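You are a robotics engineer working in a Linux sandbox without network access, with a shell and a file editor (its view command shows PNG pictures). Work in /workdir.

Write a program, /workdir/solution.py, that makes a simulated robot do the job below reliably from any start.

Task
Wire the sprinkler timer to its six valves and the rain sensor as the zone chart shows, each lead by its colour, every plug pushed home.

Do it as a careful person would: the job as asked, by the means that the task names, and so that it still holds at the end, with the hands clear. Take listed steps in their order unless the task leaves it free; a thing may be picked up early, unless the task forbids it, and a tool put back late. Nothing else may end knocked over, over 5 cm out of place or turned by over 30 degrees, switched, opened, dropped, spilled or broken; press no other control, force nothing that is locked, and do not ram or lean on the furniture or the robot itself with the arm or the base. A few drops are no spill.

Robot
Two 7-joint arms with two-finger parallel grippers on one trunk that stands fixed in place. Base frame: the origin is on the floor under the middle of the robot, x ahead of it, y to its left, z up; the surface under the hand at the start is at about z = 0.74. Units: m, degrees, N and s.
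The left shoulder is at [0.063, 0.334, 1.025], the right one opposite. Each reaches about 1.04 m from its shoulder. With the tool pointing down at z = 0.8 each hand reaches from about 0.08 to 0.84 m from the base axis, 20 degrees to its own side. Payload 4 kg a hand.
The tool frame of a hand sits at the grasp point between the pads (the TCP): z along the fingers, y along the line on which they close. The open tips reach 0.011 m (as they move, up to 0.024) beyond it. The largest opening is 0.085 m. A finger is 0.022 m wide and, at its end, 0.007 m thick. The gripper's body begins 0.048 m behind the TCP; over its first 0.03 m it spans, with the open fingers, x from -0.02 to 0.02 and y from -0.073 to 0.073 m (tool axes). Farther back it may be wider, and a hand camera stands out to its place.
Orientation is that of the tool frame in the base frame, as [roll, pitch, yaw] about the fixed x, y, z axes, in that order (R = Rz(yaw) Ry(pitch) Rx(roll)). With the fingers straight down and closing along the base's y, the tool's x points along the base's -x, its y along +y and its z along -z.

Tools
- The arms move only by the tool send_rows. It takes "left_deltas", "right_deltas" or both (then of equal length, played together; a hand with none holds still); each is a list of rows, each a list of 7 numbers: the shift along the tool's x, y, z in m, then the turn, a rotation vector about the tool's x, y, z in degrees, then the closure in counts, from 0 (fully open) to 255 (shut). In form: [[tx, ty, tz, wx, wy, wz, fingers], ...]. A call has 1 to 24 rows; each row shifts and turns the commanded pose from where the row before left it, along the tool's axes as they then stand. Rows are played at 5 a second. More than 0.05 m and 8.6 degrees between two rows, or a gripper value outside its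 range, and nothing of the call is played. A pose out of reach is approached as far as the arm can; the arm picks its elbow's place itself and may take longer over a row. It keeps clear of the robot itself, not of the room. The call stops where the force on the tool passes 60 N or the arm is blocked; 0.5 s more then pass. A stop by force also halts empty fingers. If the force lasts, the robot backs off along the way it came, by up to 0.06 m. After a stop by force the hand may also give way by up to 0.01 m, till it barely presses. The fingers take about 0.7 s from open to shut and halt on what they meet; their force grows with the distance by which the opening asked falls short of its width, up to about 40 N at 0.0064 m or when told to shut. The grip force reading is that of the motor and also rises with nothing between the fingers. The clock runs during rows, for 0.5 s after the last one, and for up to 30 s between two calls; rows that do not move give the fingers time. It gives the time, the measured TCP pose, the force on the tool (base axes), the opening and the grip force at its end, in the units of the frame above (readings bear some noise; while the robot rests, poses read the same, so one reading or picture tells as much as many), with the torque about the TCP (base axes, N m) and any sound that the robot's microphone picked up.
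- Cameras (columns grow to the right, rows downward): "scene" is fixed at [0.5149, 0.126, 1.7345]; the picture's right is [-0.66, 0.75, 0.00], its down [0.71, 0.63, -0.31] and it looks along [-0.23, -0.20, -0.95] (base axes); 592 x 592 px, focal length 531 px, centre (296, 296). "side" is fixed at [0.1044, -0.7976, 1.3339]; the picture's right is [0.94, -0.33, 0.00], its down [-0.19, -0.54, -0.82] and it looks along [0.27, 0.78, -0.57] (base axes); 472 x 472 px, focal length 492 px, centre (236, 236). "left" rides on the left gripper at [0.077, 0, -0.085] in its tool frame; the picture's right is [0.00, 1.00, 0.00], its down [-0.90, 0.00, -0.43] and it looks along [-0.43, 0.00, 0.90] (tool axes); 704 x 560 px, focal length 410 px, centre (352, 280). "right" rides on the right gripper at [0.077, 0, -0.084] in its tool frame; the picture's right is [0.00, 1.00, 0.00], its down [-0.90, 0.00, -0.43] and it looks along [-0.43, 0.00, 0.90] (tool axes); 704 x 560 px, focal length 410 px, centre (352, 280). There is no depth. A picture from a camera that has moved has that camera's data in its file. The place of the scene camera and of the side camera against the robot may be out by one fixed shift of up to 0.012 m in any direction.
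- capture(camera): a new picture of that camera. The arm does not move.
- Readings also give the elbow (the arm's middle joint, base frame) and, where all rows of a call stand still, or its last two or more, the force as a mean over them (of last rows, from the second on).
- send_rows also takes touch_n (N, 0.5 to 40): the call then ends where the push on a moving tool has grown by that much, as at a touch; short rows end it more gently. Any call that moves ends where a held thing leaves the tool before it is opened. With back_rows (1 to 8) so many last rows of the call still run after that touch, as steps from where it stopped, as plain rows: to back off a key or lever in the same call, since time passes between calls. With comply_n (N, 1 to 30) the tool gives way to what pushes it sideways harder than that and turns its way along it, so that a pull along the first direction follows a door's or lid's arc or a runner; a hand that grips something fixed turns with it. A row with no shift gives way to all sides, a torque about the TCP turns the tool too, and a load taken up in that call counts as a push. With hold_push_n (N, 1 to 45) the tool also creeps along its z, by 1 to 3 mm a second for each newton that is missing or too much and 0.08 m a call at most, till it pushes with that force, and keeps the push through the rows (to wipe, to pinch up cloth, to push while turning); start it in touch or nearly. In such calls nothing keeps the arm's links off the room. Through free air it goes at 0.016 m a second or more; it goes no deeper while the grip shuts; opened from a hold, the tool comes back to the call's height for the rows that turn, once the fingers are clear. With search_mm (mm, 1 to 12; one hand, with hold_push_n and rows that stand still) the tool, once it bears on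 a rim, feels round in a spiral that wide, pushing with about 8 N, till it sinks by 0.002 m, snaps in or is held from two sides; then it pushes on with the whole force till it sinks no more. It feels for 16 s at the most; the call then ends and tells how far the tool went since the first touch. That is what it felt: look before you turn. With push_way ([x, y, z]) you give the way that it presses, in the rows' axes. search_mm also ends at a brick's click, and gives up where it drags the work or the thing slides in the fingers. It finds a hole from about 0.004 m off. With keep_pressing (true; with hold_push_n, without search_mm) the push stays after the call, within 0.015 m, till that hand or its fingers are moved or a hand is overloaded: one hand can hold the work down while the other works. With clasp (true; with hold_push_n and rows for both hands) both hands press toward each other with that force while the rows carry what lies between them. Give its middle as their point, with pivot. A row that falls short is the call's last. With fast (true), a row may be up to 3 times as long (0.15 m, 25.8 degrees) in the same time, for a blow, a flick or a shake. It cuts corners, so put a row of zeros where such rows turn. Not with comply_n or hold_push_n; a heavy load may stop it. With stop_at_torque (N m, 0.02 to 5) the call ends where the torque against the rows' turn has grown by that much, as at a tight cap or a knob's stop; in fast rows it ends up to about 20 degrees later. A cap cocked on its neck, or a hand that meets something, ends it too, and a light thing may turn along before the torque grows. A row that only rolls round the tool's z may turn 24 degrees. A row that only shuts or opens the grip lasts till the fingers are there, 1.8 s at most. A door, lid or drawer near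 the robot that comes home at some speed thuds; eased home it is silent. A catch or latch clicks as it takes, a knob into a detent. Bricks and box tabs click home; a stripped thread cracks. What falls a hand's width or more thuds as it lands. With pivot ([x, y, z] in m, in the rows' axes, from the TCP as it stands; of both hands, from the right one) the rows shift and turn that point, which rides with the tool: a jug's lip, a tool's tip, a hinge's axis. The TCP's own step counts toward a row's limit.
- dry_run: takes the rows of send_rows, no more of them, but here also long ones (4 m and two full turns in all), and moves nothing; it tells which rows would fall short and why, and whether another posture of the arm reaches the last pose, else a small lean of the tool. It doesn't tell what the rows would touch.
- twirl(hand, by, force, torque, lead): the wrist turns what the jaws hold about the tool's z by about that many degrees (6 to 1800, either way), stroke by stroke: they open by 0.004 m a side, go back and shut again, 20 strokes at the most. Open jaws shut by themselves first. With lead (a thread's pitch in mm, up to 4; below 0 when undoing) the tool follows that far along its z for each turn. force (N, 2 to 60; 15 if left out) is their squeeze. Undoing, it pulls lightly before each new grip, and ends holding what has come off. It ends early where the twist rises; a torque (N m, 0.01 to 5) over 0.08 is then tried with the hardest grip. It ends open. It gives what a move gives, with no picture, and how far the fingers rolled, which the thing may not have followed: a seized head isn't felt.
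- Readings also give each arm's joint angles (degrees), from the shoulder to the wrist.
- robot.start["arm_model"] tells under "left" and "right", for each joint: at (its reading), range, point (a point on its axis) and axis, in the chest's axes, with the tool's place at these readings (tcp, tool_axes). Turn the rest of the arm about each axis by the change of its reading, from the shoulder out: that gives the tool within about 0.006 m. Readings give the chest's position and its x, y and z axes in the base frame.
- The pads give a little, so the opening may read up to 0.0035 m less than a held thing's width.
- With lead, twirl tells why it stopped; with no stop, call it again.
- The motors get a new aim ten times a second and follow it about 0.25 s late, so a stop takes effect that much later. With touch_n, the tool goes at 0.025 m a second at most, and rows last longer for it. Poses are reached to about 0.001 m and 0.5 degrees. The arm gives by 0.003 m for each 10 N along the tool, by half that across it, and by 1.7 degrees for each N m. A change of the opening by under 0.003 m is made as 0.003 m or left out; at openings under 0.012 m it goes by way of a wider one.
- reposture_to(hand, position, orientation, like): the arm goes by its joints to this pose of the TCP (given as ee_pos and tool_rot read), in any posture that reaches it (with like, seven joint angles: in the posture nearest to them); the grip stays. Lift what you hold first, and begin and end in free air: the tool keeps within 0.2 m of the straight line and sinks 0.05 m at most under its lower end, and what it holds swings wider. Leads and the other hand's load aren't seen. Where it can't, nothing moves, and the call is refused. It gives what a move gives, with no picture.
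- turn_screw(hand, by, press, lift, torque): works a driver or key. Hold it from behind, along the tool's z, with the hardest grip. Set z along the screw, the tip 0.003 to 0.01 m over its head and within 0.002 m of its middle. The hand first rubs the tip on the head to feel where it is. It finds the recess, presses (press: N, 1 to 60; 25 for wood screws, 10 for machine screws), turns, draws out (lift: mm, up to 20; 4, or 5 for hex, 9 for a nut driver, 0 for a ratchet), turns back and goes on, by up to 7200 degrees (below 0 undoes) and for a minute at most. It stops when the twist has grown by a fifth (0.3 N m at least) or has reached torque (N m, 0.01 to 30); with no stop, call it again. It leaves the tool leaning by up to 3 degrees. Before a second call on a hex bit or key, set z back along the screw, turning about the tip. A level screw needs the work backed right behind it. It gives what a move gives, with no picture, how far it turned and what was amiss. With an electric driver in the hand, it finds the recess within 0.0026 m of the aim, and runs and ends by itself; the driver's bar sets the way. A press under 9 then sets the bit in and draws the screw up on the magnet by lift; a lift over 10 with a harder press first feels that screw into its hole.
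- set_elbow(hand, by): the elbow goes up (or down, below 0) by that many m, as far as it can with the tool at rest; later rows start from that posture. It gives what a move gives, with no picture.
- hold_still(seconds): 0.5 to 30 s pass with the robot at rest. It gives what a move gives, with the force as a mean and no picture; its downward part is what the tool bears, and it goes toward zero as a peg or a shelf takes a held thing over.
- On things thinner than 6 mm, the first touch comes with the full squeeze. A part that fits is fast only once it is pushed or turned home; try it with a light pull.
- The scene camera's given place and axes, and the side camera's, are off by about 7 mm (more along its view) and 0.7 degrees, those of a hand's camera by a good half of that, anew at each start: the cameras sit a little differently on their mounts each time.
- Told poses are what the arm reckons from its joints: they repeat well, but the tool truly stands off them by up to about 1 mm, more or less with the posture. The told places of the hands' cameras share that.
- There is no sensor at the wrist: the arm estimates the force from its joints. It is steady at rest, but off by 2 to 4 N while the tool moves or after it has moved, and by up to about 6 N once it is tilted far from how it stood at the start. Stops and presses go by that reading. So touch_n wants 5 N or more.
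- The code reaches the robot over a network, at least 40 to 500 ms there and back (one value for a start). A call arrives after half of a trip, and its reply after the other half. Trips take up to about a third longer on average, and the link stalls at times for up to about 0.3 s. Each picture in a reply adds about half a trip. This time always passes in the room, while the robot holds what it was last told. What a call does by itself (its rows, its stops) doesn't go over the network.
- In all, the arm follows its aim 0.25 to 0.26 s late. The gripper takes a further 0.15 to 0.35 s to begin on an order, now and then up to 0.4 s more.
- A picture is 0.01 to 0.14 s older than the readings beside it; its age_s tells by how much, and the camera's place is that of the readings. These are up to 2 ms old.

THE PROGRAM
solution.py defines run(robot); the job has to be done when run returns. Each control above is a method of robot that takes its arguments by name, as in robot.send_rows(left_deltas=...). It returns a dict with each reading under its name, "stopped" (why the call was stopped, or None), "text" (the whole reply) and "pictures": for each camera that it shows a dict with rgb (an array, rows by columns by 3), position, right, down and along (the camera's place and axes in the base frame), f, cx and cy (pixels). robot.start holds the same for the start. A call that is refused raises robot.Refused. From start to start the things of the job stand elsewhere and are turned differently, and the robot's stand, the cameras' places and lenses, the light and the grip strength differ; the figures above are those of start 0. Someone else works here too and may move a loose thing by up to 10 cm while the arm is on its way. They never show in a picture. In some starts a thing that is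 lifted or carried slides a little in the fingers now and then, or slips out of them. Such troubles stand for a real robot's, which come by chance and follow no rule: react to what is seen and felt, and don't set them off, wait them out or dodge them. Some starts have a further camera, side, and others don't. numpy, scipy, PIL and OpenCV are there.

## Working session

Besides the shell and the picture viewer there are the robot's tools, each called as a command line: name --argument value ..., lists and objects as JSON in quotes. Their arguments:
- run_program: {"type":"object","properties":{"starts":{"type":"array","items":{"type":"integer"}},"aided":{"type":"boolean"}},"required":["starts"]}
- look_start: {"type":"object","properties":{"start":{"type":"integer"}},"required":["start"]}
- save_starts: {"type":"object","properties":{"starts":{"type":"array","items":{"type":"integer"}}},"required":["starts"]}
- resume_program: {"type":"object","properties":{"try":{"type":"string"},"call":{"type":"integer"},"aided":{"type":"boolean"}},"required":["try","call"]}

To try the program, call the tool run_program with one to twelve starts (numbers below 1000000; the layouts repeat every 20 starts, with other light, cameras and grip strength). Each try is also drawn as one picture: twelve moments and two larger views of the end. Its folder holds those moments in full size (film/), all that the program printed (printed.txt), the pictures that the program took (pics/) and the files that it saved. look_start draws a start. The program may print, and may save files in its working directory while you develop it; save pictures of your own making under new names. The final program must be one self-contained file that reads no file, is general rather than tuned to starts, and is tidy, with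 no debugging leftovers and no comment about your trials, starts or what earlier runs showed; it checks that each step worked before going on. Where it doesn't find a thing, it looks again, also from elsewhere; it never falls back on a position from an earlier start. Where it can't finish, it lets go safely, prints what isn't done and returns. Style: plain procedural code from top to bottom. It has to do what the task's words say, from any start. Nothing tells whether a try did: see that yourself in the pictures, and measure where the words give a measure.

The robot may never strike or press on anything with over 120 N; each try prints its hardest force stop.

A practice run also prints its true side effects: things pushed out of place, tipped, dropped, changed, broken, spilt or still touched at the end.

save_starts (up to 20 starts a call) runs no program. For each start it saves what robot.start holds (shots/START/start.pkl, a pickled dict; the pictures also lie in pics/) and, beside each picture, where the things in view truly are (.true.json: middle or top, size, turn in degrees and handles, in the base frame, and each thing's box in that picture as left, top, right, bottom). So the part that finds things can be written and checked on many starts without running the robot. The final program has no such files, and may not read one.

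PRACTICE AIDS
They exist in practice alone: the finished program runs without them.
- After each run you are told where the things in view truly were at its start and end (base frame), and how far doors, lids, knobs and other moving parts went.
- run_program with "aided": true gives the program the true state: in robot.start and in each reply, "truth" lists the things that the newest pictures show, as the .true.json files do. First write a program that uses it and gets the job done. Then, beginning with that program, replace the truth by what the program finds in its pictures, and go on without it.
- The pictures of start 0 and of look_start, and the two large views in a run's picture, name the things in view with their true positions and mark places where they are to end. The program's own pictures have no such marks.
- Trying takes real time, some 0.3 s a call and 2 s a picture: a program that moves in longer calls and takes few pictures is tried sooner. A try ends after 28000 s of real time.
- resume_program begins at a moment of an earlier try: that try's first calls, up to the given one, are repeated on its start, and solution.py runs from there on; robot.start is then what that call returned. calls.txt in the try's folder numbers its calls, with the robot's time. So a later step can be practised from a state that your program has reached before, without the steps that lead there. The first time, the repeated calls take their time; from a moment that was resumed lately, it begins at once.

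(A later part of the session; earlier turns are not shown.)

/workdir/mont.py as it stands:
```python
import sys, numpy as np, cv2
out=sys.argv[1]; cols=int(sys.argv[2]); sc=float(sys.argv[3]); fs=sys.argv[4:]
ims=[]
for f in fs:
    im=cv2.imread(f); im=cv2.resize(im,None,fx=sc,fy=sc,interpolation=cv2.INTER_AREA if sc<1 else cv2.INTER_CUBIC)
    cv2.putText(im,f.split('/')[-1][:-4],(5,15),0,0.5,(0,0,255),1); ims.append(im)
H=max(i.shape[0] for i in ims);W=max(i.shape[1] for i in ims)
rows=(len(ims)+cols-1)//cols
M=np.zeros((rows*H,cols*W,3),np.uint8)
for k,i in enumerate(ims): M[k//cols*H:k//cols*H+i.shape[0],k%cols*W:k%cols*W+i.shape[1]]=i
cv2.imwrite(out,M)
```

View /workdir/tmp/a.png

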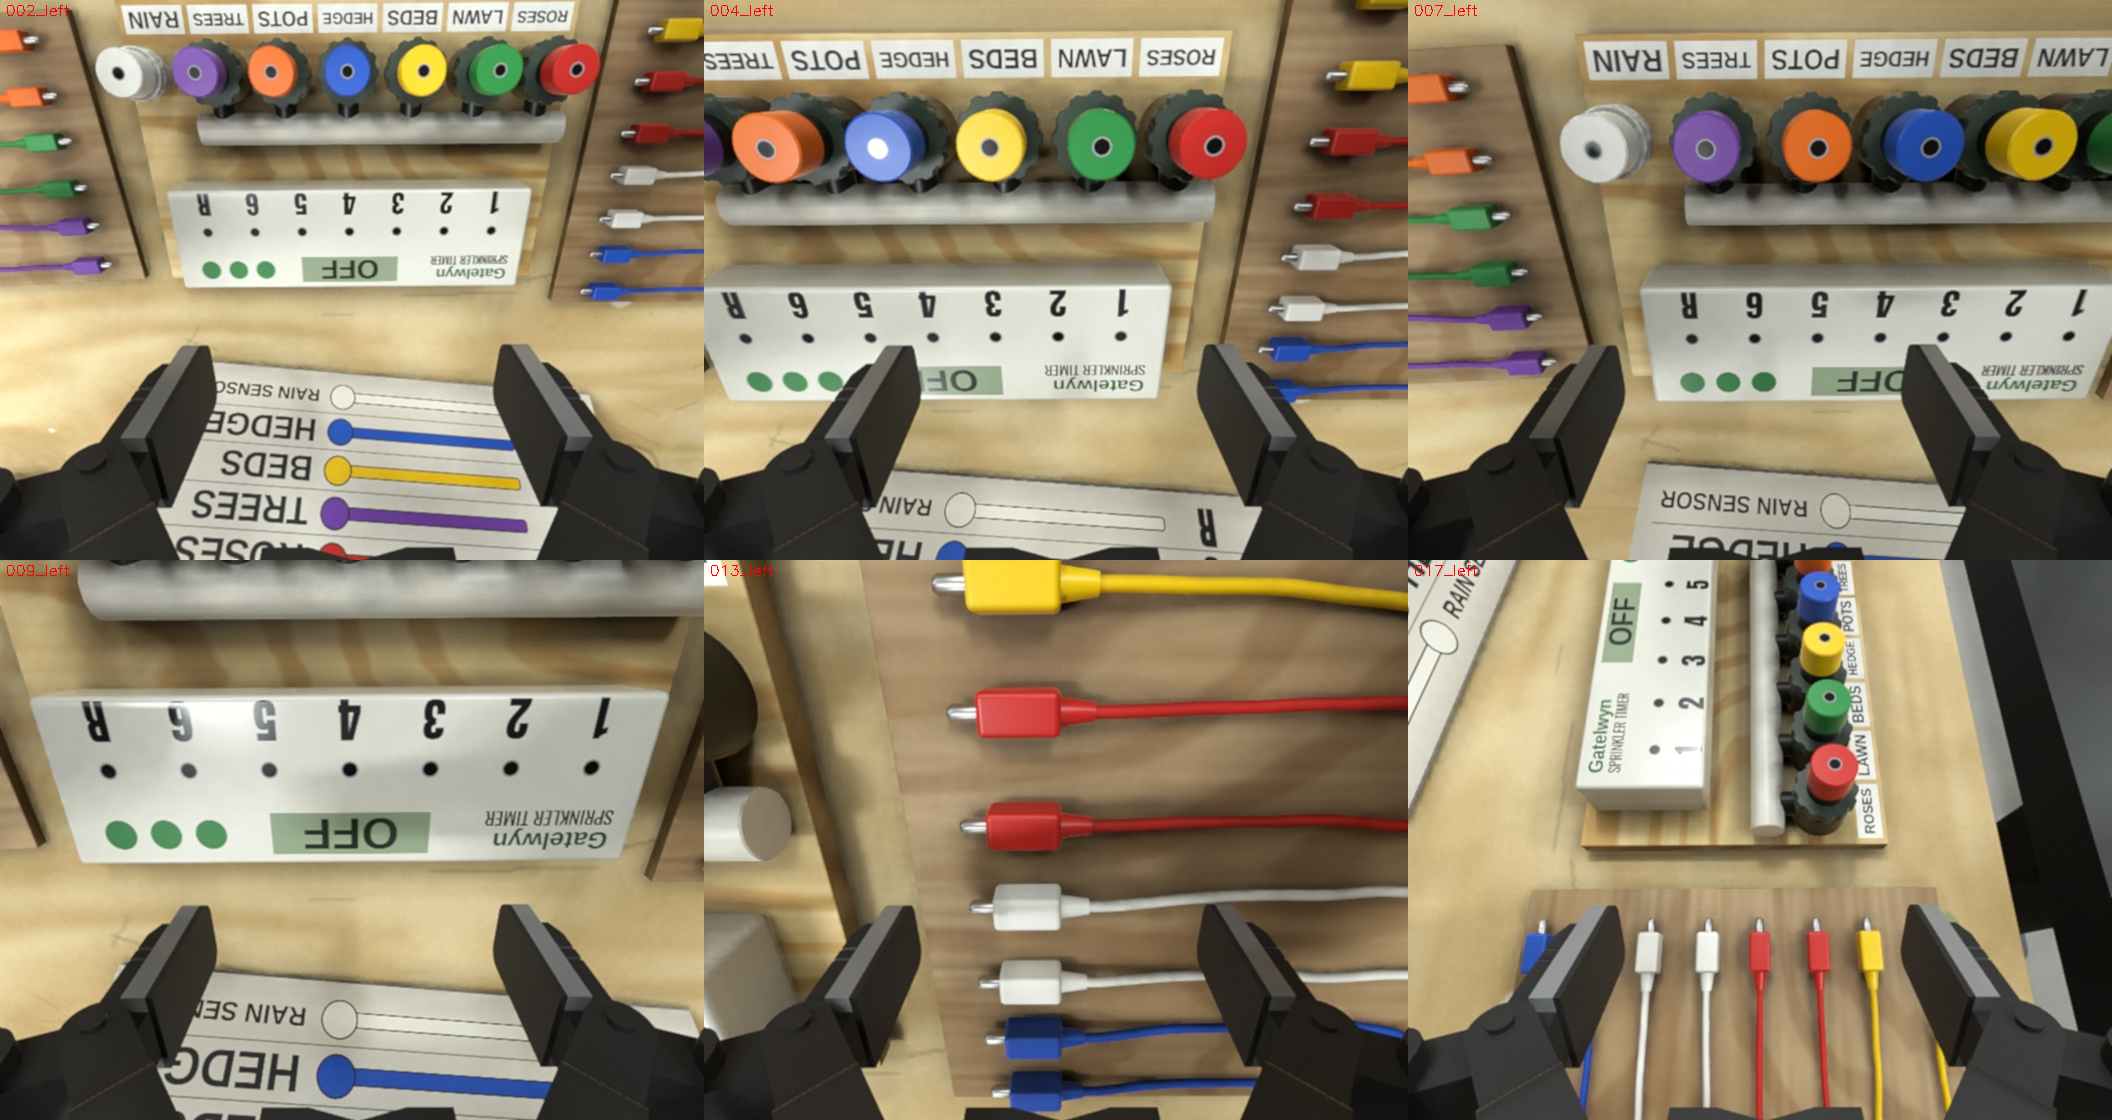

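View /workdir/tmp/b.png

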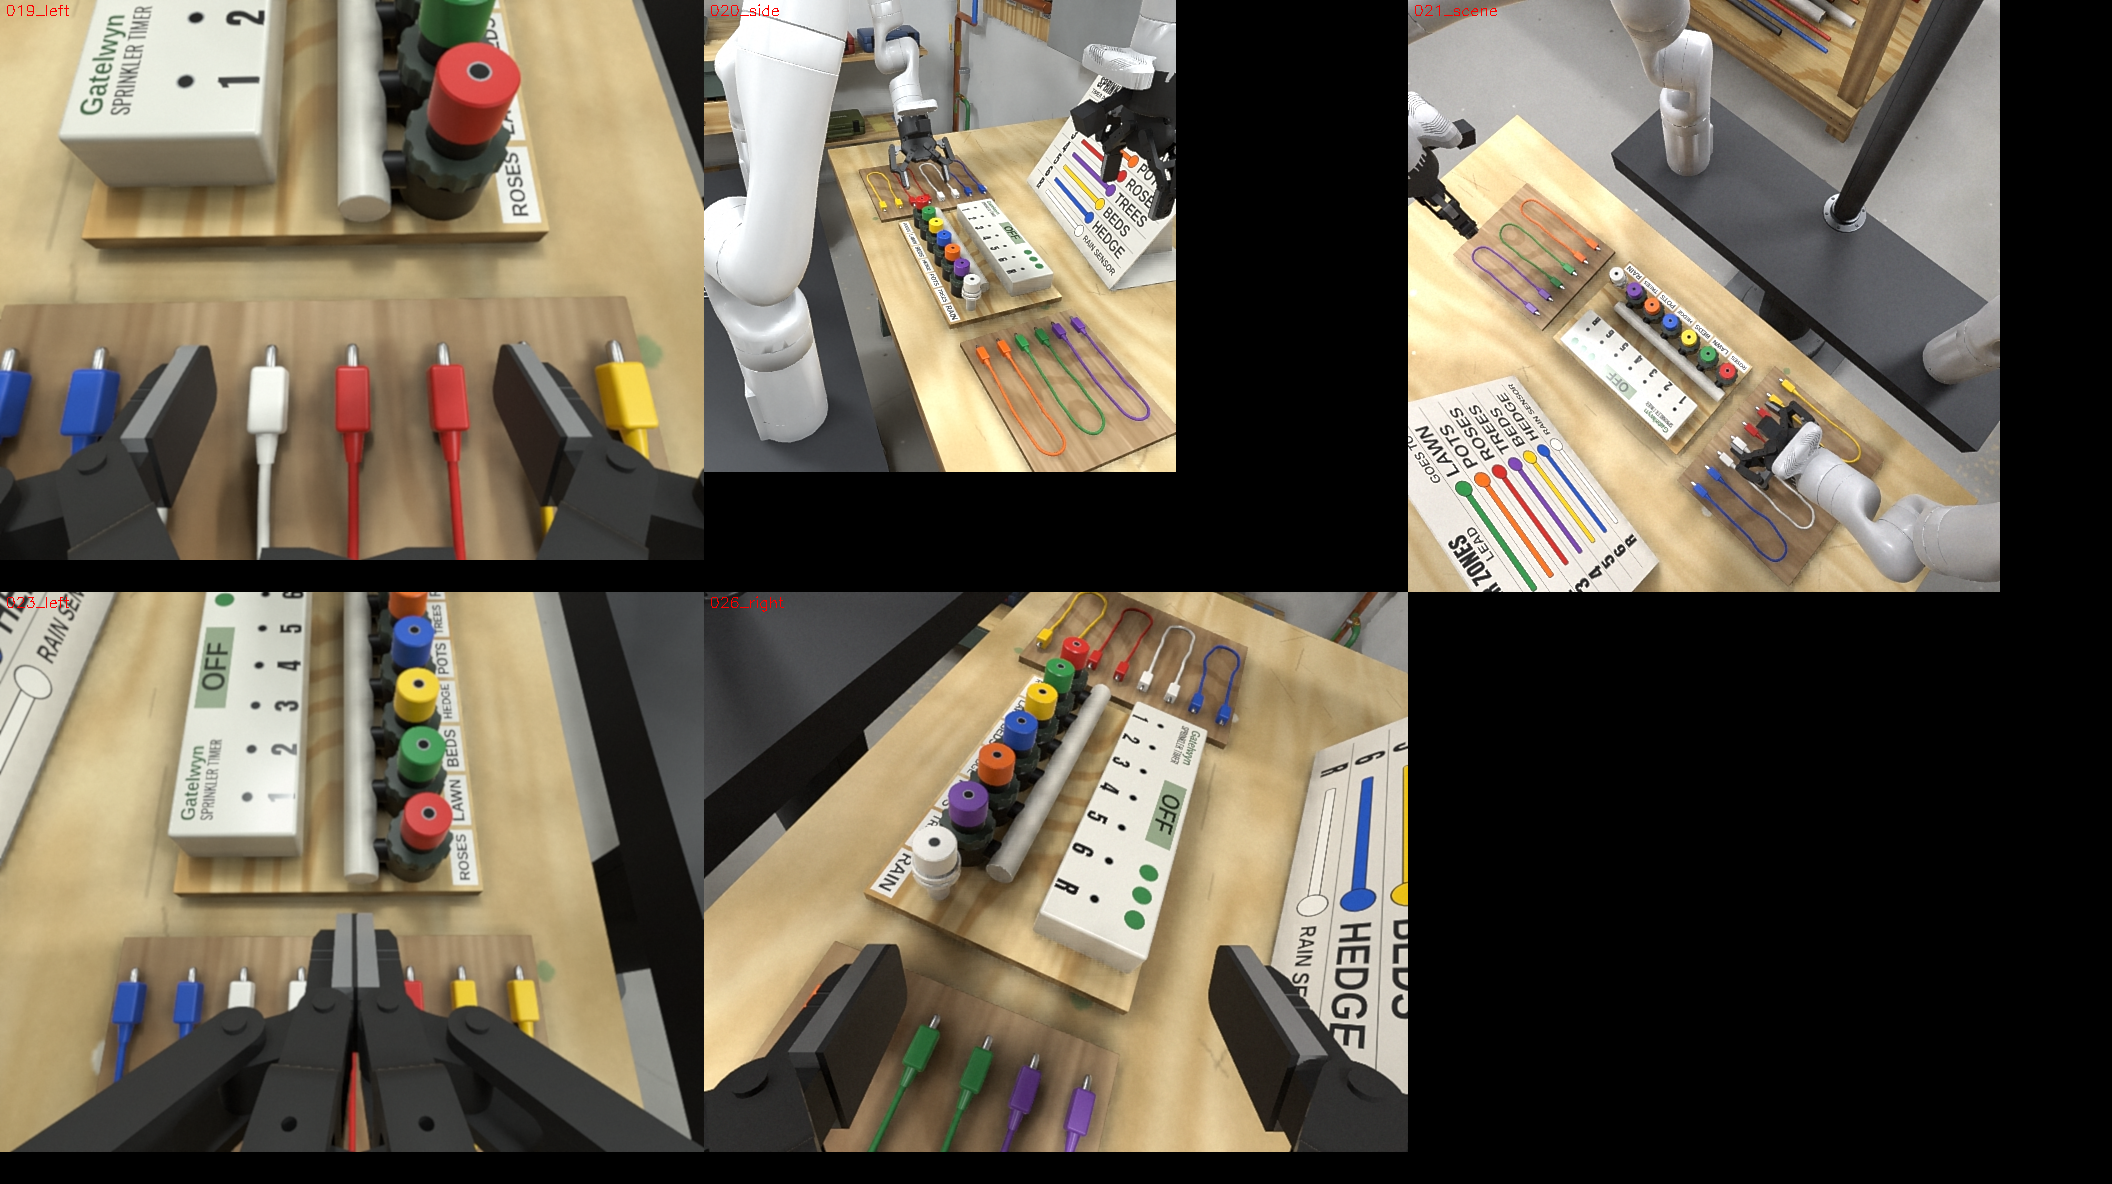

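```bash
cd /workdir; cat > geo.py <<'EOF'
import json, numpy as np, cv2
def load(f):
    c=json.load(open(f[:-4]+'.json')); c={k:(np.array(v) if isinstance(v,list) else v) for k,v in c.items()}
    c['rgb']=cv2.imread(f)[:,:,::-1].copy(); return c
def ray(c,u,v):
    d=c['along']+c['right']*(u-c['cx'])/c['f']+c['down']*(v-c['cy'])/c['f']; return d/np.linalg.norm(d)
def proj(c,P):
    d=np.asarray(P)-c['position']; z=d@c['along']
    return np.stack([c['cx']+c['f']*(d@c['right'])/z,c['cy']+c['f']*(d@c['down'])/z],-1)
def tri(obs):
    A=np.zeros((3,3));b=np.zeros(3)
    for c,u,v in obs:
        d=ray(c,u,v);M=np.eye(3)-np.outer(d,d);A+=M;b+=M@c['position']
    P=np.linalg.solve(A,b); return P,[np.round(proj(c,P)-[u,v],1) for c,u,v in obs]
def onz(c,u,v,z):
    d=ray(c,u,v); return c['position']+d*(z-c['position'][2])/d[2]
EOF
python3 -c "
from geo import *
np.set_printoptions(precision=4,suppress=True)
L=lambda n:load('runs/002_start0/pics/%s.png'%n)
a,b,c,d,e,f,g,h=[L(n) for n in '002_left 004_left 007_left 009_left 013_left 017_left 019_left 026_right'.split()]
print('t1',tri([(a,491,230),(b,1121-704,336),(c,2068-1408,336),(d,591,768-560),(f,1654-1408,749-560),(g,185,81)]))
print('t4',tri([(a,349,231),(b,933-704,337),(c,1880-1408,337),(d,350,769-560),(f,1666-1408,620-560)]))
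print('tR',tri([(a,208,232),(b,745-704,338),(c,1692-1408,338),(d,108,771-560)]))
print('red',tri([(a,576,69),(b,1214-704,146),(f,1835-1408,764-560),(g,479,71)]))
print('blue',tri([(a,347,71),(b,877-704,148),(c,1931-1408,147),(f,1820-1408,585-560)]))
print('purple',tri([(a,194,72),(c,1705-1408,149)]))
print('white',tri([(a,118,73),(c,1593-1408,150)]))
print('boardcorner',tri([(f,1581-1408,846-560),(g,82,238)]),tri([(f,1888-1408,843-560),(g,548,232)]))
for u in (960,987,1061,1093): print(onz(e,u-704,826-560,0.7555),onz(e,u-704,826-560,0.762))
print('chart', tri([(a,343,397),(b,960-704,510),(c,1835-1408,511),(d,339,1019-560),(f,1439-1408,637-560)]))
print('chart blue', tri([(a,341,432),(d,336,1076-560),(h,1358-704,900-592)]))
s=L('020_side');sc=L('021_scene')
print('chart green', tri([(sc,1464-1408,488),(L('000_scene'),55,488),(s,1131-704,160)]))
print('pipe', tri([(f,1768-1408,829-560),(g,364,207)]))
print(json.load(open('runs/002_start0/pics/013_left.json')))
print(json.load(open('runs/002_start0/pics/002_left.json')))
"
python3 - <<'EOF'
import json,glob,numpy as np
for s in range(20):
    t=json.load(open(f'/workdir/shots/{s}/pics/000_scene.true.json'))['things']
    print(s,[(x['name'][:3],x['centre']) for x in t if 'plug' in x['name']][::2], set(x['name'] for x in t if 'plug' not in x['name'] and 'lead' not in x['name']))
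EOF
```

```text
t1 (array([0.4719, 0.016 , 0.7862]), [array([-0.2, -1. ]), array([-2.2, -0.6]), array([0.7, 0.8]), array([ 1.7, -1.1]), array([-0.3,  0.6]), array([-2.5,  0.1])])
t4 (array([ 0.4731, -0.091 ,  0.7855]), [array([ 0.4, -1. ]), array([-1.4, -0.7]), array([0.2, 0.9]), array([ 0.3, -0.2]), array([-1.2,  0.2])])
tR (array([ 0.4747, -0.1988,  0.7846]), [array([ 0. , -0.6]), array([-0. , -0.6]), array([-0.5,  1.3]), array([0.8, 0.3])])
red (array([0.3645, 0.0418, 0.8144]), [array([ 1.4, -0.8]), array([-1.4, -0.3]), array([-0.9,  0. ]), array([-0.2, -0. ])])
blue (array([ 0.3657, -0.0919,  0.8129]), [array([ 0.4, -1.1]), array([-1.4, -0.6]), array([-0.1,  1.7]), array([-0.3,  0.6])])
purple (array([ 0.3666, -0.1822,  0.8113]), [array([ 0.4, -0.7]), array([-0.7,  1. ])])
white (array([ 0.3673, -0.2281,  0.8092]), [array([ 0.7, -0.5]), array([-0.9,  0.8])])
boardcorner (array([0.5251, 0.0671, 0.7484]), [array([ 0.5, -0.7]), array([-0.7,  1. ])]) (array([0.3164, 0.0642, 0.7461]), [array([-0.1, -0.1]), array([0.1, 0.1])])
[0.4041 0.1196 0.7555] [0.4012 0.1212 0.762 ]
[0.404  0.128  0.7555] [0.4012 0.1293 0.762 ]
[0.404  0.1513 0.7555] [0.4012 0.1512 0.762 ]
[0.404  0.1614 0.7555] [0.4011 0.1607 0.762 ]
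chart (array([ 0.6544, -0.098 ,  0.763 ]), [array([-0.4, -1.1]), array([-0.7, -1.2]), array([ 0.4, -0.2]), array([1. , 0.2]), array([-3. , -1.2])])
chart blue (array([ 0.6763, -0.0992,  0.7919]), [array([-0.1,  2.4]), array([1.3, 4.8]), array([-7. ,  1.3])])
chart green (array([ 0.7561, -0.1086,  0.9202]), [array([ 7.6, -2.2]), array([ 8.6, -2.2]), array([11.8, -3. ])])
pipe (array([0.3995, 0.061 , 0.7641]), [array([-0.1,  0. ]), array([ 0.1, -0. ])])
{'position': [0.3523, 0.1499, 0.8735], 'right': [-0.0008, 1.0, -0.0018], 'down': [0.9017, 0.0015, 0.4324], 'along': [0.4324, -0.0012, -0.9017], 'f': 409.7, 'cx': 352.0, 'cy': 280.0, 'age_s': 0.04}
{'position': [0.3731, -0.0893, 1.0825], 'right': [-0.0023, 1.0, 0.0002], 'down': [0.9021, 0.0019, 0.4316], 'along': [0.4316, 0.0012, -0.9021], 'f': 409.7, 'cx': 352.0, 'cy': 280.0, 'age_s': 0.046}
0 [('ora', [0.342, -0.331, 0.755]), ('yel', [0.301, 0.138, 0.755]), ('red', [0.369, 0.138, 0.755]), ('whi', [0.437, 0.138, 0.755]), ('gre', [0.41, -0.328, 0.755])] set()
1 [('ora', [0.271, -0.339, 0.755]), ('yel', [0.259, 0.154, 0.755]), ('red', [0.327, 0.149, 0.755]), ('whi', [0.395, 0.143, 0.755]), ('gre', [0.339, -0.337, 0.755])] set()
2 [('ora', [0.282, -0.389, 0.755]), ('yel', [0.252, 0.088, 0.755]), ('red', [0.32, 0.092, 0.755]), ('whi', [0.388, 0.097, 0.755]), ('gre', [0.35, -0.386, 0.755])] set()
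3 [('ora', [0.294, -0.385, 0.755]), ('yel', [0.234, 0.097, 0.755]), ('red', [0.302, 0.098, 0.755]), ('whi', [0.37, 0.099, 0.755]), ('gre', [0.362, -0.377, 0.755])] set()
4 [('ora', [0.279, -0.241, 0.755]), ('yel', [0.256, 0.251, 0.755]), ('red', [0.324, 0.247, 0.755]), ('whi', [0.392, 0.243, 0.755]), ('gre', [0.347, -0.233, 0.755])] set()
5 [('ora', [0.329, -0.375, 0.755]), ('yel', [0.282, 0.088, 0.755]), ('red', [0.35, 0.086, 0.755]), ('whi', [0.418, 0.085, 0.755]), ('gre', [0.397, -0.375, 0.755])] set()
6 [('ora', [0.295, -0.291, 0.755]), ('yel', [0.25, 0.197, 0.755]), ('red', [0.318, 0.197, 0.755]), ('whi', [0.386, 0.197, 0.755]), ('gre', [0.363, -0.289, 0.755])] set()
7 [('ora', [0.334, -0.277, 0.755]), ('yel', [0.3, 0.197, 0.755]), ('red', [0.368, 0.197, 0.755]), ('whi', [0.436, 0.197, 0.755]), ('gre', [0.402, -0.277, 0.755])] set()
8 [('ora', [0.334, -0.227, 0.755]), ('yel', [0.298, 0.253, 0.755]), ('red', [0.366, 0.249, 0.755]), ('whi', [0.434, 0.246, 0.755]), ('gre', [0.402, -0.227, 0.755])] set()
9 [('ora', [0.286, -0.376, 0.755]), ('yel', [0.24, 0.096, 0.755]), ('red', [0.308, 0.1, 0.755]), ('whi', [0.376, 0.104, 0.755]), ('gre', [0.354, -0.373, 0.755])] set()
10 [('ora', [0.317, -0.302, 0.755]), ('yel', [0.281, 0.15, 0.755]), ('red', [0.349, 0.149, 0.755]), ('whi', [0.417, 0.148, 0.755]), ('gre', [0.385, -0.311, 0.755])] set()
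11 [('ora', [0.391, -0.264, 0.755]), ('yel', [0.342, 0.2, 0.755]), ('red', [0.41, 0.199, 0.755]), ('whi', [0.478, 0.198, 0.755]), ('gre', [0.459, -0.266, 0.755])] set()
12 [('ora', [0.344, -0.228, 0.755]), ('yel', [0.293, 0.257, 0.755]), ('red', [0.361, 0.256, 0.755]), ('whi', [0.429, 0.256, 0.755]), ('gre', [0.412, -0.227, 0.755])] set()
13 [('ora', [0.28, -0.367, 0.755]), ('yel', [0.24, 0.092, 0.755]), ('red', [0.308, 0.093, 0.755]), ('whi', [0.376, 0.095, 0.755]), ('gre', [0.348, -0.371, 0.755])] set()
14 [('ora', [0.344, -0.291, 0.755]), ('yel', [0.3, 0.197, 0.755]), ('red', [0.368, 0.197, 0.755]), ('whi', [0.436, 0.197, 0.755]), ('gre', [0.412, -0.288, 0.755])] set()
15 [('ora', [0.276, -0.37, 0.755]), ('yel', [0.252, 0.111, 0.755]), ('red', [0.32, 0.107, 0.755]), ('whi', [0.388, 0.103, 0.755]), ('gre', [0.344, -0.372, 0.755])] set()
16 [('ora', [0.334, -0.174, 0.755]), ('yel', [0.3, 0.297, 0.755]), ('red', [0.368, 0.297, 0.755]), ('whi', [0.436, 0.297, 0.755]), ('gre', [0.401, -0.166, 0.755])] set()
17 [('ora', [0.28, -0.272, 0.755]), ('yel', [0.25, 0.208, 0.755]), ('red', [0.318, 0.205, 0.755]), ('whi', [0.386, 0.202, 0.755]), ('gre', [0.348, -0.272, 0.755])] set()
18 [('ora', [0.275, -0.224, 0.755]), ('yel', [0.238, 0.242, 0.755]), ('red', [0.306, 0.241, 0.755]), ('whi', [0.374, 0.241, 0.755]), ('gre', [0.343, -0.224, 0.755])] set()
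19 [('ora', [0.261, -0.375, 0.755]), ('yel', [0.237, 0.096, 0.755]), ('red', [0.305, 0.097, 0.755]), ('whi', [0.373, 0.099, 0.755]), ('gre', [0.329, -0.379, 0.755])] set()
```

```bash
cd /workdir; cat > lib0.py <<'EOF'
import time, pickle
import numpy as np, cv2
from scipy.spatial.transform import Rotation as Rot, Slerp
np.set_printoptions(precision=4,suppress=True)
def rot_of(rpy): return Rot.from_euler('xyz', rpy, degrees=True).as_matrix()
def pose(r, h): return np.array(r[h+'_ee_pos'], float), rot_of(r[h+'_tool_rot'])
def unit(v): v=np.asarray(v,float); return v/np.linalg.norm(v)
def frame(z, x):
    z=unit(z); x=unit(np.asarray(x,float)-np.dot(x,z)*z); return np.column_stack([x,np.cross(z,x),z])
def rows_to(p0,R0,p1,R1,g,step=0.04,ang=8.0):
    rv=Rot.from_matrix(R0.T@R1).as_rotvec()
    n=max(1,int(np.ceil(max(np.linalg.norm(p1-p0)/step,np.degrees(np.linalg.norm(rv))/ang))))
    out=[];R=R0
    for i in range(n):
        out.append([*(R.T@(p1-p0)/n),*np.degrees(rv/n),g]); R=R@Rot.from_rotvec(rv/n).as_matrix()
    return [[float(v) for v in r] for r in out]
S={}
def show(r,h):
    print(' ',r['time_s'],h,r[h+'_ee_pos'],r[h+'_tool_rot'],'F',r[h+'_contact_force'],'T',r[h+'_wrist_torque'],'w',r[h+'_width'],r[h+'_gripper_force'],'q',r[h+'_joint angles'],r['stopped'])
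    ex=[l for l in r['text'].split('\n') if not l.startswith(('left_','right_','chest','time_s')) and 'joints allow' not in l]
    if ex: print('     >>',ex)
def go(robot,h,p,R=None,g=None,step=0.04,ang=8.0,wait=0,**kw):
    p0,R0=pose(S['r'],h)
    if R is None: R=R0
    if p is None: p=p0
    if g is None: g=S.get('g'+h,0)
    S['g'+h]=g
    rows=rows_to(p0,R0,np.array(p,float),R,g,step,ang)+[[0,0,0,0,0,0,g]]*wait
    for i in range(0,len(rows),24):
        S['r']=robot.send_rows(**{h+'_deltas':rows[i:i+24]},**kw)
    show(S['r'],h)
    print('      err',(pose(S['r'],h)[0]-p)*1000)
    return S['r']
def grip(robot,h,g,n=1):
    S['g'+h]=g
    S['r']=robot.send_rows(**{h+'_deltas':[[0,0,0,0,0,0,g]]*n}); show(S['r'],h)
def plug_pose(c,a,u,al):
    al=np.radians(al); a=unit(a); u=unit(u)
    z=np.cos(al)*a-np.sin(al)*u; x=np.sin(al)*a+np.cos(al)*u
    corner=np.array(c)+(0.010-0.022*np.sin(al))*a-0.005*u
    return corner-0.0235*z+0.011*x, frame(z,x)
def look(cam,target,xhint):
    "tool pose whose camera is at cam and looks at target"
    A=frame(np.array(target)-np.array(cam),xhint)
    R=A@Rot.from_euler('y',25.5,degrees=True).as_matrix()
    return np.array(cam)-R@[0.077,0,-0.085],R
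def truth(r,name):
    for t in r.get('truth',[]):
        if name in t['name']: print('   T',{k:v for k,v in t.items() if k not in('box','size')})
EOF
cat > e2.py <<'EOF'
def run(robot):
    S['r']=robot.start
    al=35
    p,R=plug_pose([0.405,0.138,0.7555],[0,-1,0],[0,0,1],al)
    go(robot,'left',p+[0,0,0.12],R,g=165)
    go(robot,'left',p+[0,0,0.02],R,wait=2); robot.capture(camera='left')
    go(robot,'left',p,R,step=0.005,wait=2); robot.capture(camera='left')
    grip(robot,'left',255); r=robot.capture(camera='left'); truth(r,'red')
    go(robot,'left',p+[0,0,0.06],R,step=0.02); r=robot.capture(camera='left'); truth(r,'red')
    p2,R2=plug_pose([0.405,0.15,1.2],[0,0,-1],[0,1,0],al)
    go(robot,'left',p2,R2,step=0.03)
    for i in range(3):
        r=robot.capture(camera='side'); truth(r,'red')
    r=robot.capture(camera='left')
    pr,Rr=look([0.40,-0.25,1.05],[0.405,0.15,0.9],[0,0,1])
    go(robot,'right',pr,Rr)
    for i in range(3):
        r=robot.capture(camera='right'); truth(r,'red')
EOF
cat lib0.py e2.py > solution.py
```

```text
(no output)
```

run_program --starts '[0]' --aided true

```text
start 0: the program ran to its end; ended at 25 s after 18 calls; force stops 0; side effects: sz red lead b is still touched; picture: runs/003_start0/film.png
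truly, at the start (base frame, m): orange lead middle [0.365, -0.431, 0.752]; orange plug middle [0.342, -0.331, 0.755], turned -159.0 degrees; orange plug middle [0.378, -0.33, 0.755], turned -51.0 degrees; yellow lead middle [0.319, 0.238, 0.752]; yellow plug middle [0.301, 0.138, 0.755], turned -106.0 degrees; yellow plug middle [0.337, 0.138, 0.755], turned -66.0 degrees; red lead middle [0.387, 0.239, 0.752]; red plug middle [0.369, 0.138, 0.755], turned -49.0 degrees; red plug middle [0.405, 0.138, 0.755], turned -82.0 degrees; white lead middle [0.454, 0.239, 0.752]; white plug middle [0.437, 0.138, 0.755], turned -72.0 degrees; white plug middle [0.473, 0.139, 0.755], turned -30.0 degrees; green lead middle [0.433, -0.427, 0.752]; green plug middle [0.41, -0.328, 0.755], turned -74.0 degrees; green plug middle [0.446, -0.326, 0.755], turned 5.0 degrees; blue lead middle [0.523, 0.239, 0.752]
truly, at the end (base frame, m): orange lead middle [0.365, -0.431, 0.752]; orange plug middle [0.342, -0.331, 0.755], turned -159.0 degrees; orange plug middle [0.378, -0.33, 0.755], turned -51.0 degrees; yellow lead middle [0.319, 0.238, 0.752]; yellow plug middle [0.301, 0.138, 0.755], turned -28.0 degrees; yellow plug middle [0.337, 0.138, 0.755], turned -27.0 degrees; red lead middle [0.434, 0.114, 1.1]; red plug middle [0.434, 0.125, 0.922], turned 20.0 degrees; red plug middle [0.405, 0.146, 1.194], turned 92.0 degrees; white lead middle [0.455, 0.239, 0.752]; white plug middle [0.438, 0.138, 0.755], turned -83.0 degrees; white plug middle [0.473, 0.139, 0.755], turned 54.0 degrees; green lead middle [0.433, -0.427, 0.752]; green plug middle [0.41, -0.328, 0.755], turned -74.0 degrees; green plug middle [0.446, -0.326, 0.755], turned 5.0 degrees; blue lead middle [0.523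, 0.239, 0.752]
name': 'red plug', 'centre': [0.405, 0.146, 1.194], 'yaw': 92.0, 'tilt': 7, 'foot_top_z': [1.172, 1.217]}
   T {'name': 'red lead', 'centre': [0.443, 0.108, 1.106], 'corners': [[0.457, 0.084, 1.102], [0.406, 0.143, 1.214], [0.406, 0.143, 1.214], [0.457, 0.084, 1.112]], 'top_z': 1.233}
   T {'name': 'red plug', 'centre': [0.451, 0.113, 0.928], 'yaw': 21.0, 'tilt': 1, 'foot_top_z': [0.906, 0.95]}
   T {'name': 'red plug', 'centre': [0.405, 0.146, 1.194], 'yaw': 92.0, 'tilt': 7, 'foot_top_z': [1.172, 1.217]}
   T {'name': 'red lead', 'centre': [0.435, 0.114, 1.103], 'corners': [[0.449, 0.089, 1.108], [0.406, 0.143, 1.214], [0.406, 0.143, 1.214], [0.449, 0.089, 1.113]], 'top_z': 1.233}
   T {'name': 'red plug', 'centre': [0.431, 0.126, 0.925], 'yaw': 21.0, 'tilt': 5, 'foot_top_z': [0.903, 0.948]}
   T {'name': 'red plug', 'centre': [0.405, 0.146, 1.194], 'yaw': 92.0, 'tilt': 7, 'foot_top_z': [1.172, 1.217]}
  23.2 right [0.4357, -0.2478, 1.0053] [144.8, -54.3, 152.6] F [0.3, -2.4, 1.4] T [-0.08, 0.02, -0.06] w 0.0851 0.0 q [6.9, 44.9, 45.5, 92.1, -54.7, 117.5, -175.5] None
     >> ['right hand out of reach, approached as far as the arm can: row 10 (row 10: joint 6, 7 at its end (1 is at the shoulder); short by 0.004 m and 2.0 degrees)']
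      err [ 34.5586 -89.1144  24.6858]
   T {'name': 'red lead', 'centre': [0.432, 0.115, 1.1], 'corners': [[0.445, 0.092, 1.105], [0.406, 0.144, 1.214], [0.406, 0.144, 1.214], [0.445, 0.092, 1.11]], 'top_z': 1.232}
   T {'name': 'red plug', 'centre': [0.427, 0.127, 0.922], 'yaw': 21.0, 'tilt': 6, 'foot_top_z': [0.899, 0.945]}
   T {'name': 'red plug', 'centre': [0.405, 0.146, 1.194], 'yaw': 92.0, 'tilt': 7, 'foot_top_z': [1.172, 1.217]}
   T {'name': 'red lead', 'centre': [0.438, 0.113, 1.101], 'corners': [[0.45, 0.09, 1.096], [0.406, 0.144, 1.214], [0.406, 0.144, 1.214], [0.449, 0.09, 1.106]], 'top_z': 1.232}
   T {'name': 'red plug', 'centre': [0.444, 0.121, 0.922], 'yaw': 19.0, 'tilt': 1, 'foot_top_z': [0.9, 0.944]}
   T {'name': 'red plug', 'centre': [0.405, 0.146, 1.194], 'yaw': 92.0, 'tilt': 7, 'foot_top_z': [1.172, 1.217]}
   T {'name': 'red lead', 'centre': [0.436, 0.114, 1.101], 'corners': [[0.448, 0.091, 1.101], [0.406, 0.144, 1.214], [0.406, 0.144, 1.214], [0.448, 0.091, 1.111]], 'top_z': 1.232}
   T {'name': 'red plug', 'centre': [0.437, 0.124, 0.922], 'yaw': 21.0, 'tilt': 4, 'foot_top_z': [0.9, 0.944]}
   T {'name': 'red plug', 'centre': [0.405, 0.146, 1.194], 'yaw': 92.0, 'tilt': 7, 'foot_top_z': [1.172, 1.217]}
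```

```bash
cd /workdir; cut -c1-260 runs/003_start0/printed.txt | head -42; python3 mont.py tmp/a.png 3 0.9 $(ls runs/003_start0/pics/*.png | grep -v 000_ | sed -n '1,4p;7,9p')
```

```text
  3.3 left [0.4049, 0.1547, 0.8928] [-179.8, -55.0, -90.0] F [-0.2, -0.2, 0.2] T [0.33, 0.08, 0.13] w 0.0297 0.0 q [-11.8, 35.8, 1.7, 124.4, -65.9, 62.3, 158.5] None
      err [-0.1     1.1406 -0.1897]
  5.2 left [0.4046, 0.1525, 0.793] [179.8, -55.0, -89.9] F [-0.1, -0.4, 1.4] T [0.34, 0.15, 0.15] w 0.0297 0.1 q [-12.4, 52.0, 0.3, 124.1, -74.7, 56.2, 175.3] None
      err [-0.4    -1.0594  0.0103]
  8.0 left [0.4057, 0.1537, 0.7773] [-179.4, -55.3, -90.6] F [-0.7, 0.5, 10.5] T [0.36, -0.07, 0.09] w 0.0297 0.0 q [-20.3, 55.6, -9.9, 123.2, -72.4, 48.0, 175.6] None
      err [0.7    0.1406 4.3103]
  10.3 left [0.4058, 0.154, 0.7751] [-179.9, -55.2, -90.2] F [-0.4, 0.6, 7.4] T [0.4, 0.19, 0.1] w 0.0129 39.9 q [-20.1, 55.8, -9.7, 123.0, -72.3, 47.9, 175.3] None
   T {'name': 'red lead', 'centre': [0.387, 0.239, 0.752], 'corners': [[0.405, 0.158, 0.755], [0.403, 0.307, 0.751], [0.371, 0.306, 0.751], [0.369, 0.158, 0.755]], 'top_z': 0.756}
   T {'name': 'red plug', 'centre': [0.369, 0.138, 0.755], 'yaw': -105.0, 'tilt': 90, 'foot_top_z': [0.749, 0.762]}
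   T {'name': 'red plug', 'centre': [0.405, 0.138, 0.755], 'yaw': -10.0, 'tilt': 90, 'foot_top_z': [0.749, 0.762]}
  12.2 left [0.4042, 0.1529, 0.8313] [-179.9, -54.9, -90.1] F [0.5, -0.3, -1.7] T [-0.16, 0.07, 0.0] w 0.0129 40.0 q [-19.7, 46.3, -9.6, 124.7, -68.1, 51.1, 166.2] None
      err [-0.8    -0.6594 -1.6897]
   T {'name': 'red lead', 'centre': [0.395, 0.235, 0.769], 'corners': [[0.42, 0.299, 0.757], [0.393, 0.303, 0.751], [0.369, 0.158, 0.755], [0.404, 0.157, 0.811]], 'top_z': 0.811}
   T {'name': 'red plug', 'centre': [0.369, 0.138, 0.755], 'yaw': -172.0, 'tilt': 90, 'foot_top_z': [0.749, 0.762]}
   T {'name': 'red plug', 'centre': [0.404, 0.137, 0.811], 'yaw': -50.0, 'tilt': 90, 'foot_top_z': [0.804, 0.818]}
  18.4 left [0.4053, 0.1659, 1.21] [-177.7, 35.2, 93.4] F [0.3, 0.8, -1.1] T [0.04, 0.18, -0.14] w 0.0129 39.9 q [-20.7, 68.5, -154.8, 81.4, 61.1, 117.3, 175.3] None
     >> ['left hand out of reach, approached as far as the arm can: row 23 (row 23: joint 6, 7 at its end (1 is at the shoulder); short by 0.006 m and 3.0 degrees)']
      err [ 0.3    -1.5897 -5.5594]
   T {'name': 'red lead', 'centre': [0.442, 0.112, 1.105], 'corners': [[0.455, 0.089, 1.101], [0.406, 0.143, 1.214], [0.406, 0.143, 1.214], [0.455, 0.088, 1.116]], 'top_z': 1.233}
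   T {'name': 'red plug', 'centre': [0.446, 0.124, 0.928], 'yaw': 22.0, 'tilt': 3, 'foot_top_z': [0.905, 0.95]}
   T {'name': 'red plug', 'centre': [0.405, 0.146, 1.194], 'yaw': 92.0, 'tilt': 7, 'foot_top_z': [1.172, 1.217]}
   T {'name': 'red lead', 'centre': [0.443, 0.108, 1.106], 'corners': [[0.457, 0.084, 1.102], [0.406, 0.143, 1.214], [0.406, 0.143, 1.214], [0.457, 0.084, 1.112]], 'top_z': 1.233}
   T {'name': 'red plug', 'centre': [0.451, 0.113, 0.928], 'yaw': 21.0, 'tilt': 1, 'foot_top_z': [0.906, 0.95]}
   T {'name': 'red plug', 'centre': [0.405, 0.146, 1.194], 'yaw': 92.0, 'tilt': 7, 'foot_top_z': [1.172, 1.217]}
   T {'name': 'red lead', 'centre': [0.435, 0.114, 1.103], 'corners': [[0.449, 0.089, 1.108], [0.406, 0.143, 1.214], [0.406, 0.143, 1.214], [0.449, 0.089, 1.113]], 'top_z': 1.233}
   T {'name': 'red plug', 'centre': [0.431, 0.126, 0.925], 'yaw': 21.0, 'tilt': 5, 'foot_top_z': [0.903, 0.948]}
   T {'name': 'red plug', 'centre': [0.405, 0.146, 1.194], 'yaw': 92.0, 'tilt': 7, 'foot_top_z': [1.172, 1.217]}
  23.2 right [0.4357, -0.2478, 1.0053] [144.8, -54.3, 152.6] F [0.3, -2.4, 1.4] T [-0.08, 0.02, -0.06] w 0.0851 0.0 q [6.9, 44.9, 45.5, 92.1, -54.7, 117.5, -175.5] None
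     >> ['right hand out of reach, approached as far as the arm can: row 10 (row 10: joint 6, 7 at its end (1 is at the shoulder); short by 0.004 m and 2.0 degrees)']
      err [ 34.5586 -89.1144  24.6858]
   T {'name': 'red lead', 'centre': [0.432, 0.115, 1.1], 'corners': [[0.445, 0.092, 1.105], [0.406, 0.144, 1.214], [0.406, 0.144, 1.214], [0.445, 0.092, 1.11]], 'top_z': 1.232}
   T {'name': 'red plug', 'centre': [0.427, 0.127, 0.922], 'yaw': 21.0, 'tilt': 6, 'foot_top_z': [0.899, 0.945]}
   T {'name': 'red plug', 'centre': [0.405, 0.146, 1.194], 'yaw': 92.0, 'tilt': 7, 'foot_top_z': [1.172, 1.217]}
   T {'name': 'red lead', 'centre': [0.438, 0.113, 1.101], 'corners': [[0.45, 0.09, 1.096], [0.406, 0.144, 1.214], [0.406, 0.144, 1.214], [0.449, 0.09, 1.106]], 'top_z': 1.232}
   T {'name': 'red plug', 'centre': [0.444, 0.121, 0.922], 'yaw': 19.0, 'tilt': 1, 'foot_top_z': [0.9, 0.944]}
   T {'name': 'red plug', 'centre': [0.405, 0.146, 1.194], 'yaw': 92.0, 'tilt': 7, 'foot_top_z': [1.172, 1.217]}
   T {'name': 'red lead', 'centre': [0.436, 0.114, 1.101], 'corners': [[0.448, 0.091, 1.101], [0.406, 0.144, 1.214], [0.406, 0.144, 1.214], [0.448, 0.091, 1.111]], 'top_z': 1.232}
   T {'name': 'red plug', 'centre': [0.437, 0.124, 0.922], 'yaw': 21.0, 'tilt': 4, 'foot_top_z': [0.9, 0.944]}
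   T {'name': 'red plug', 'centre': [0.405, 0.146, 1.194], 'yaw': 92.0, 'tilt': 7, 'foot_top_z': [1.172, 1.217]}
```

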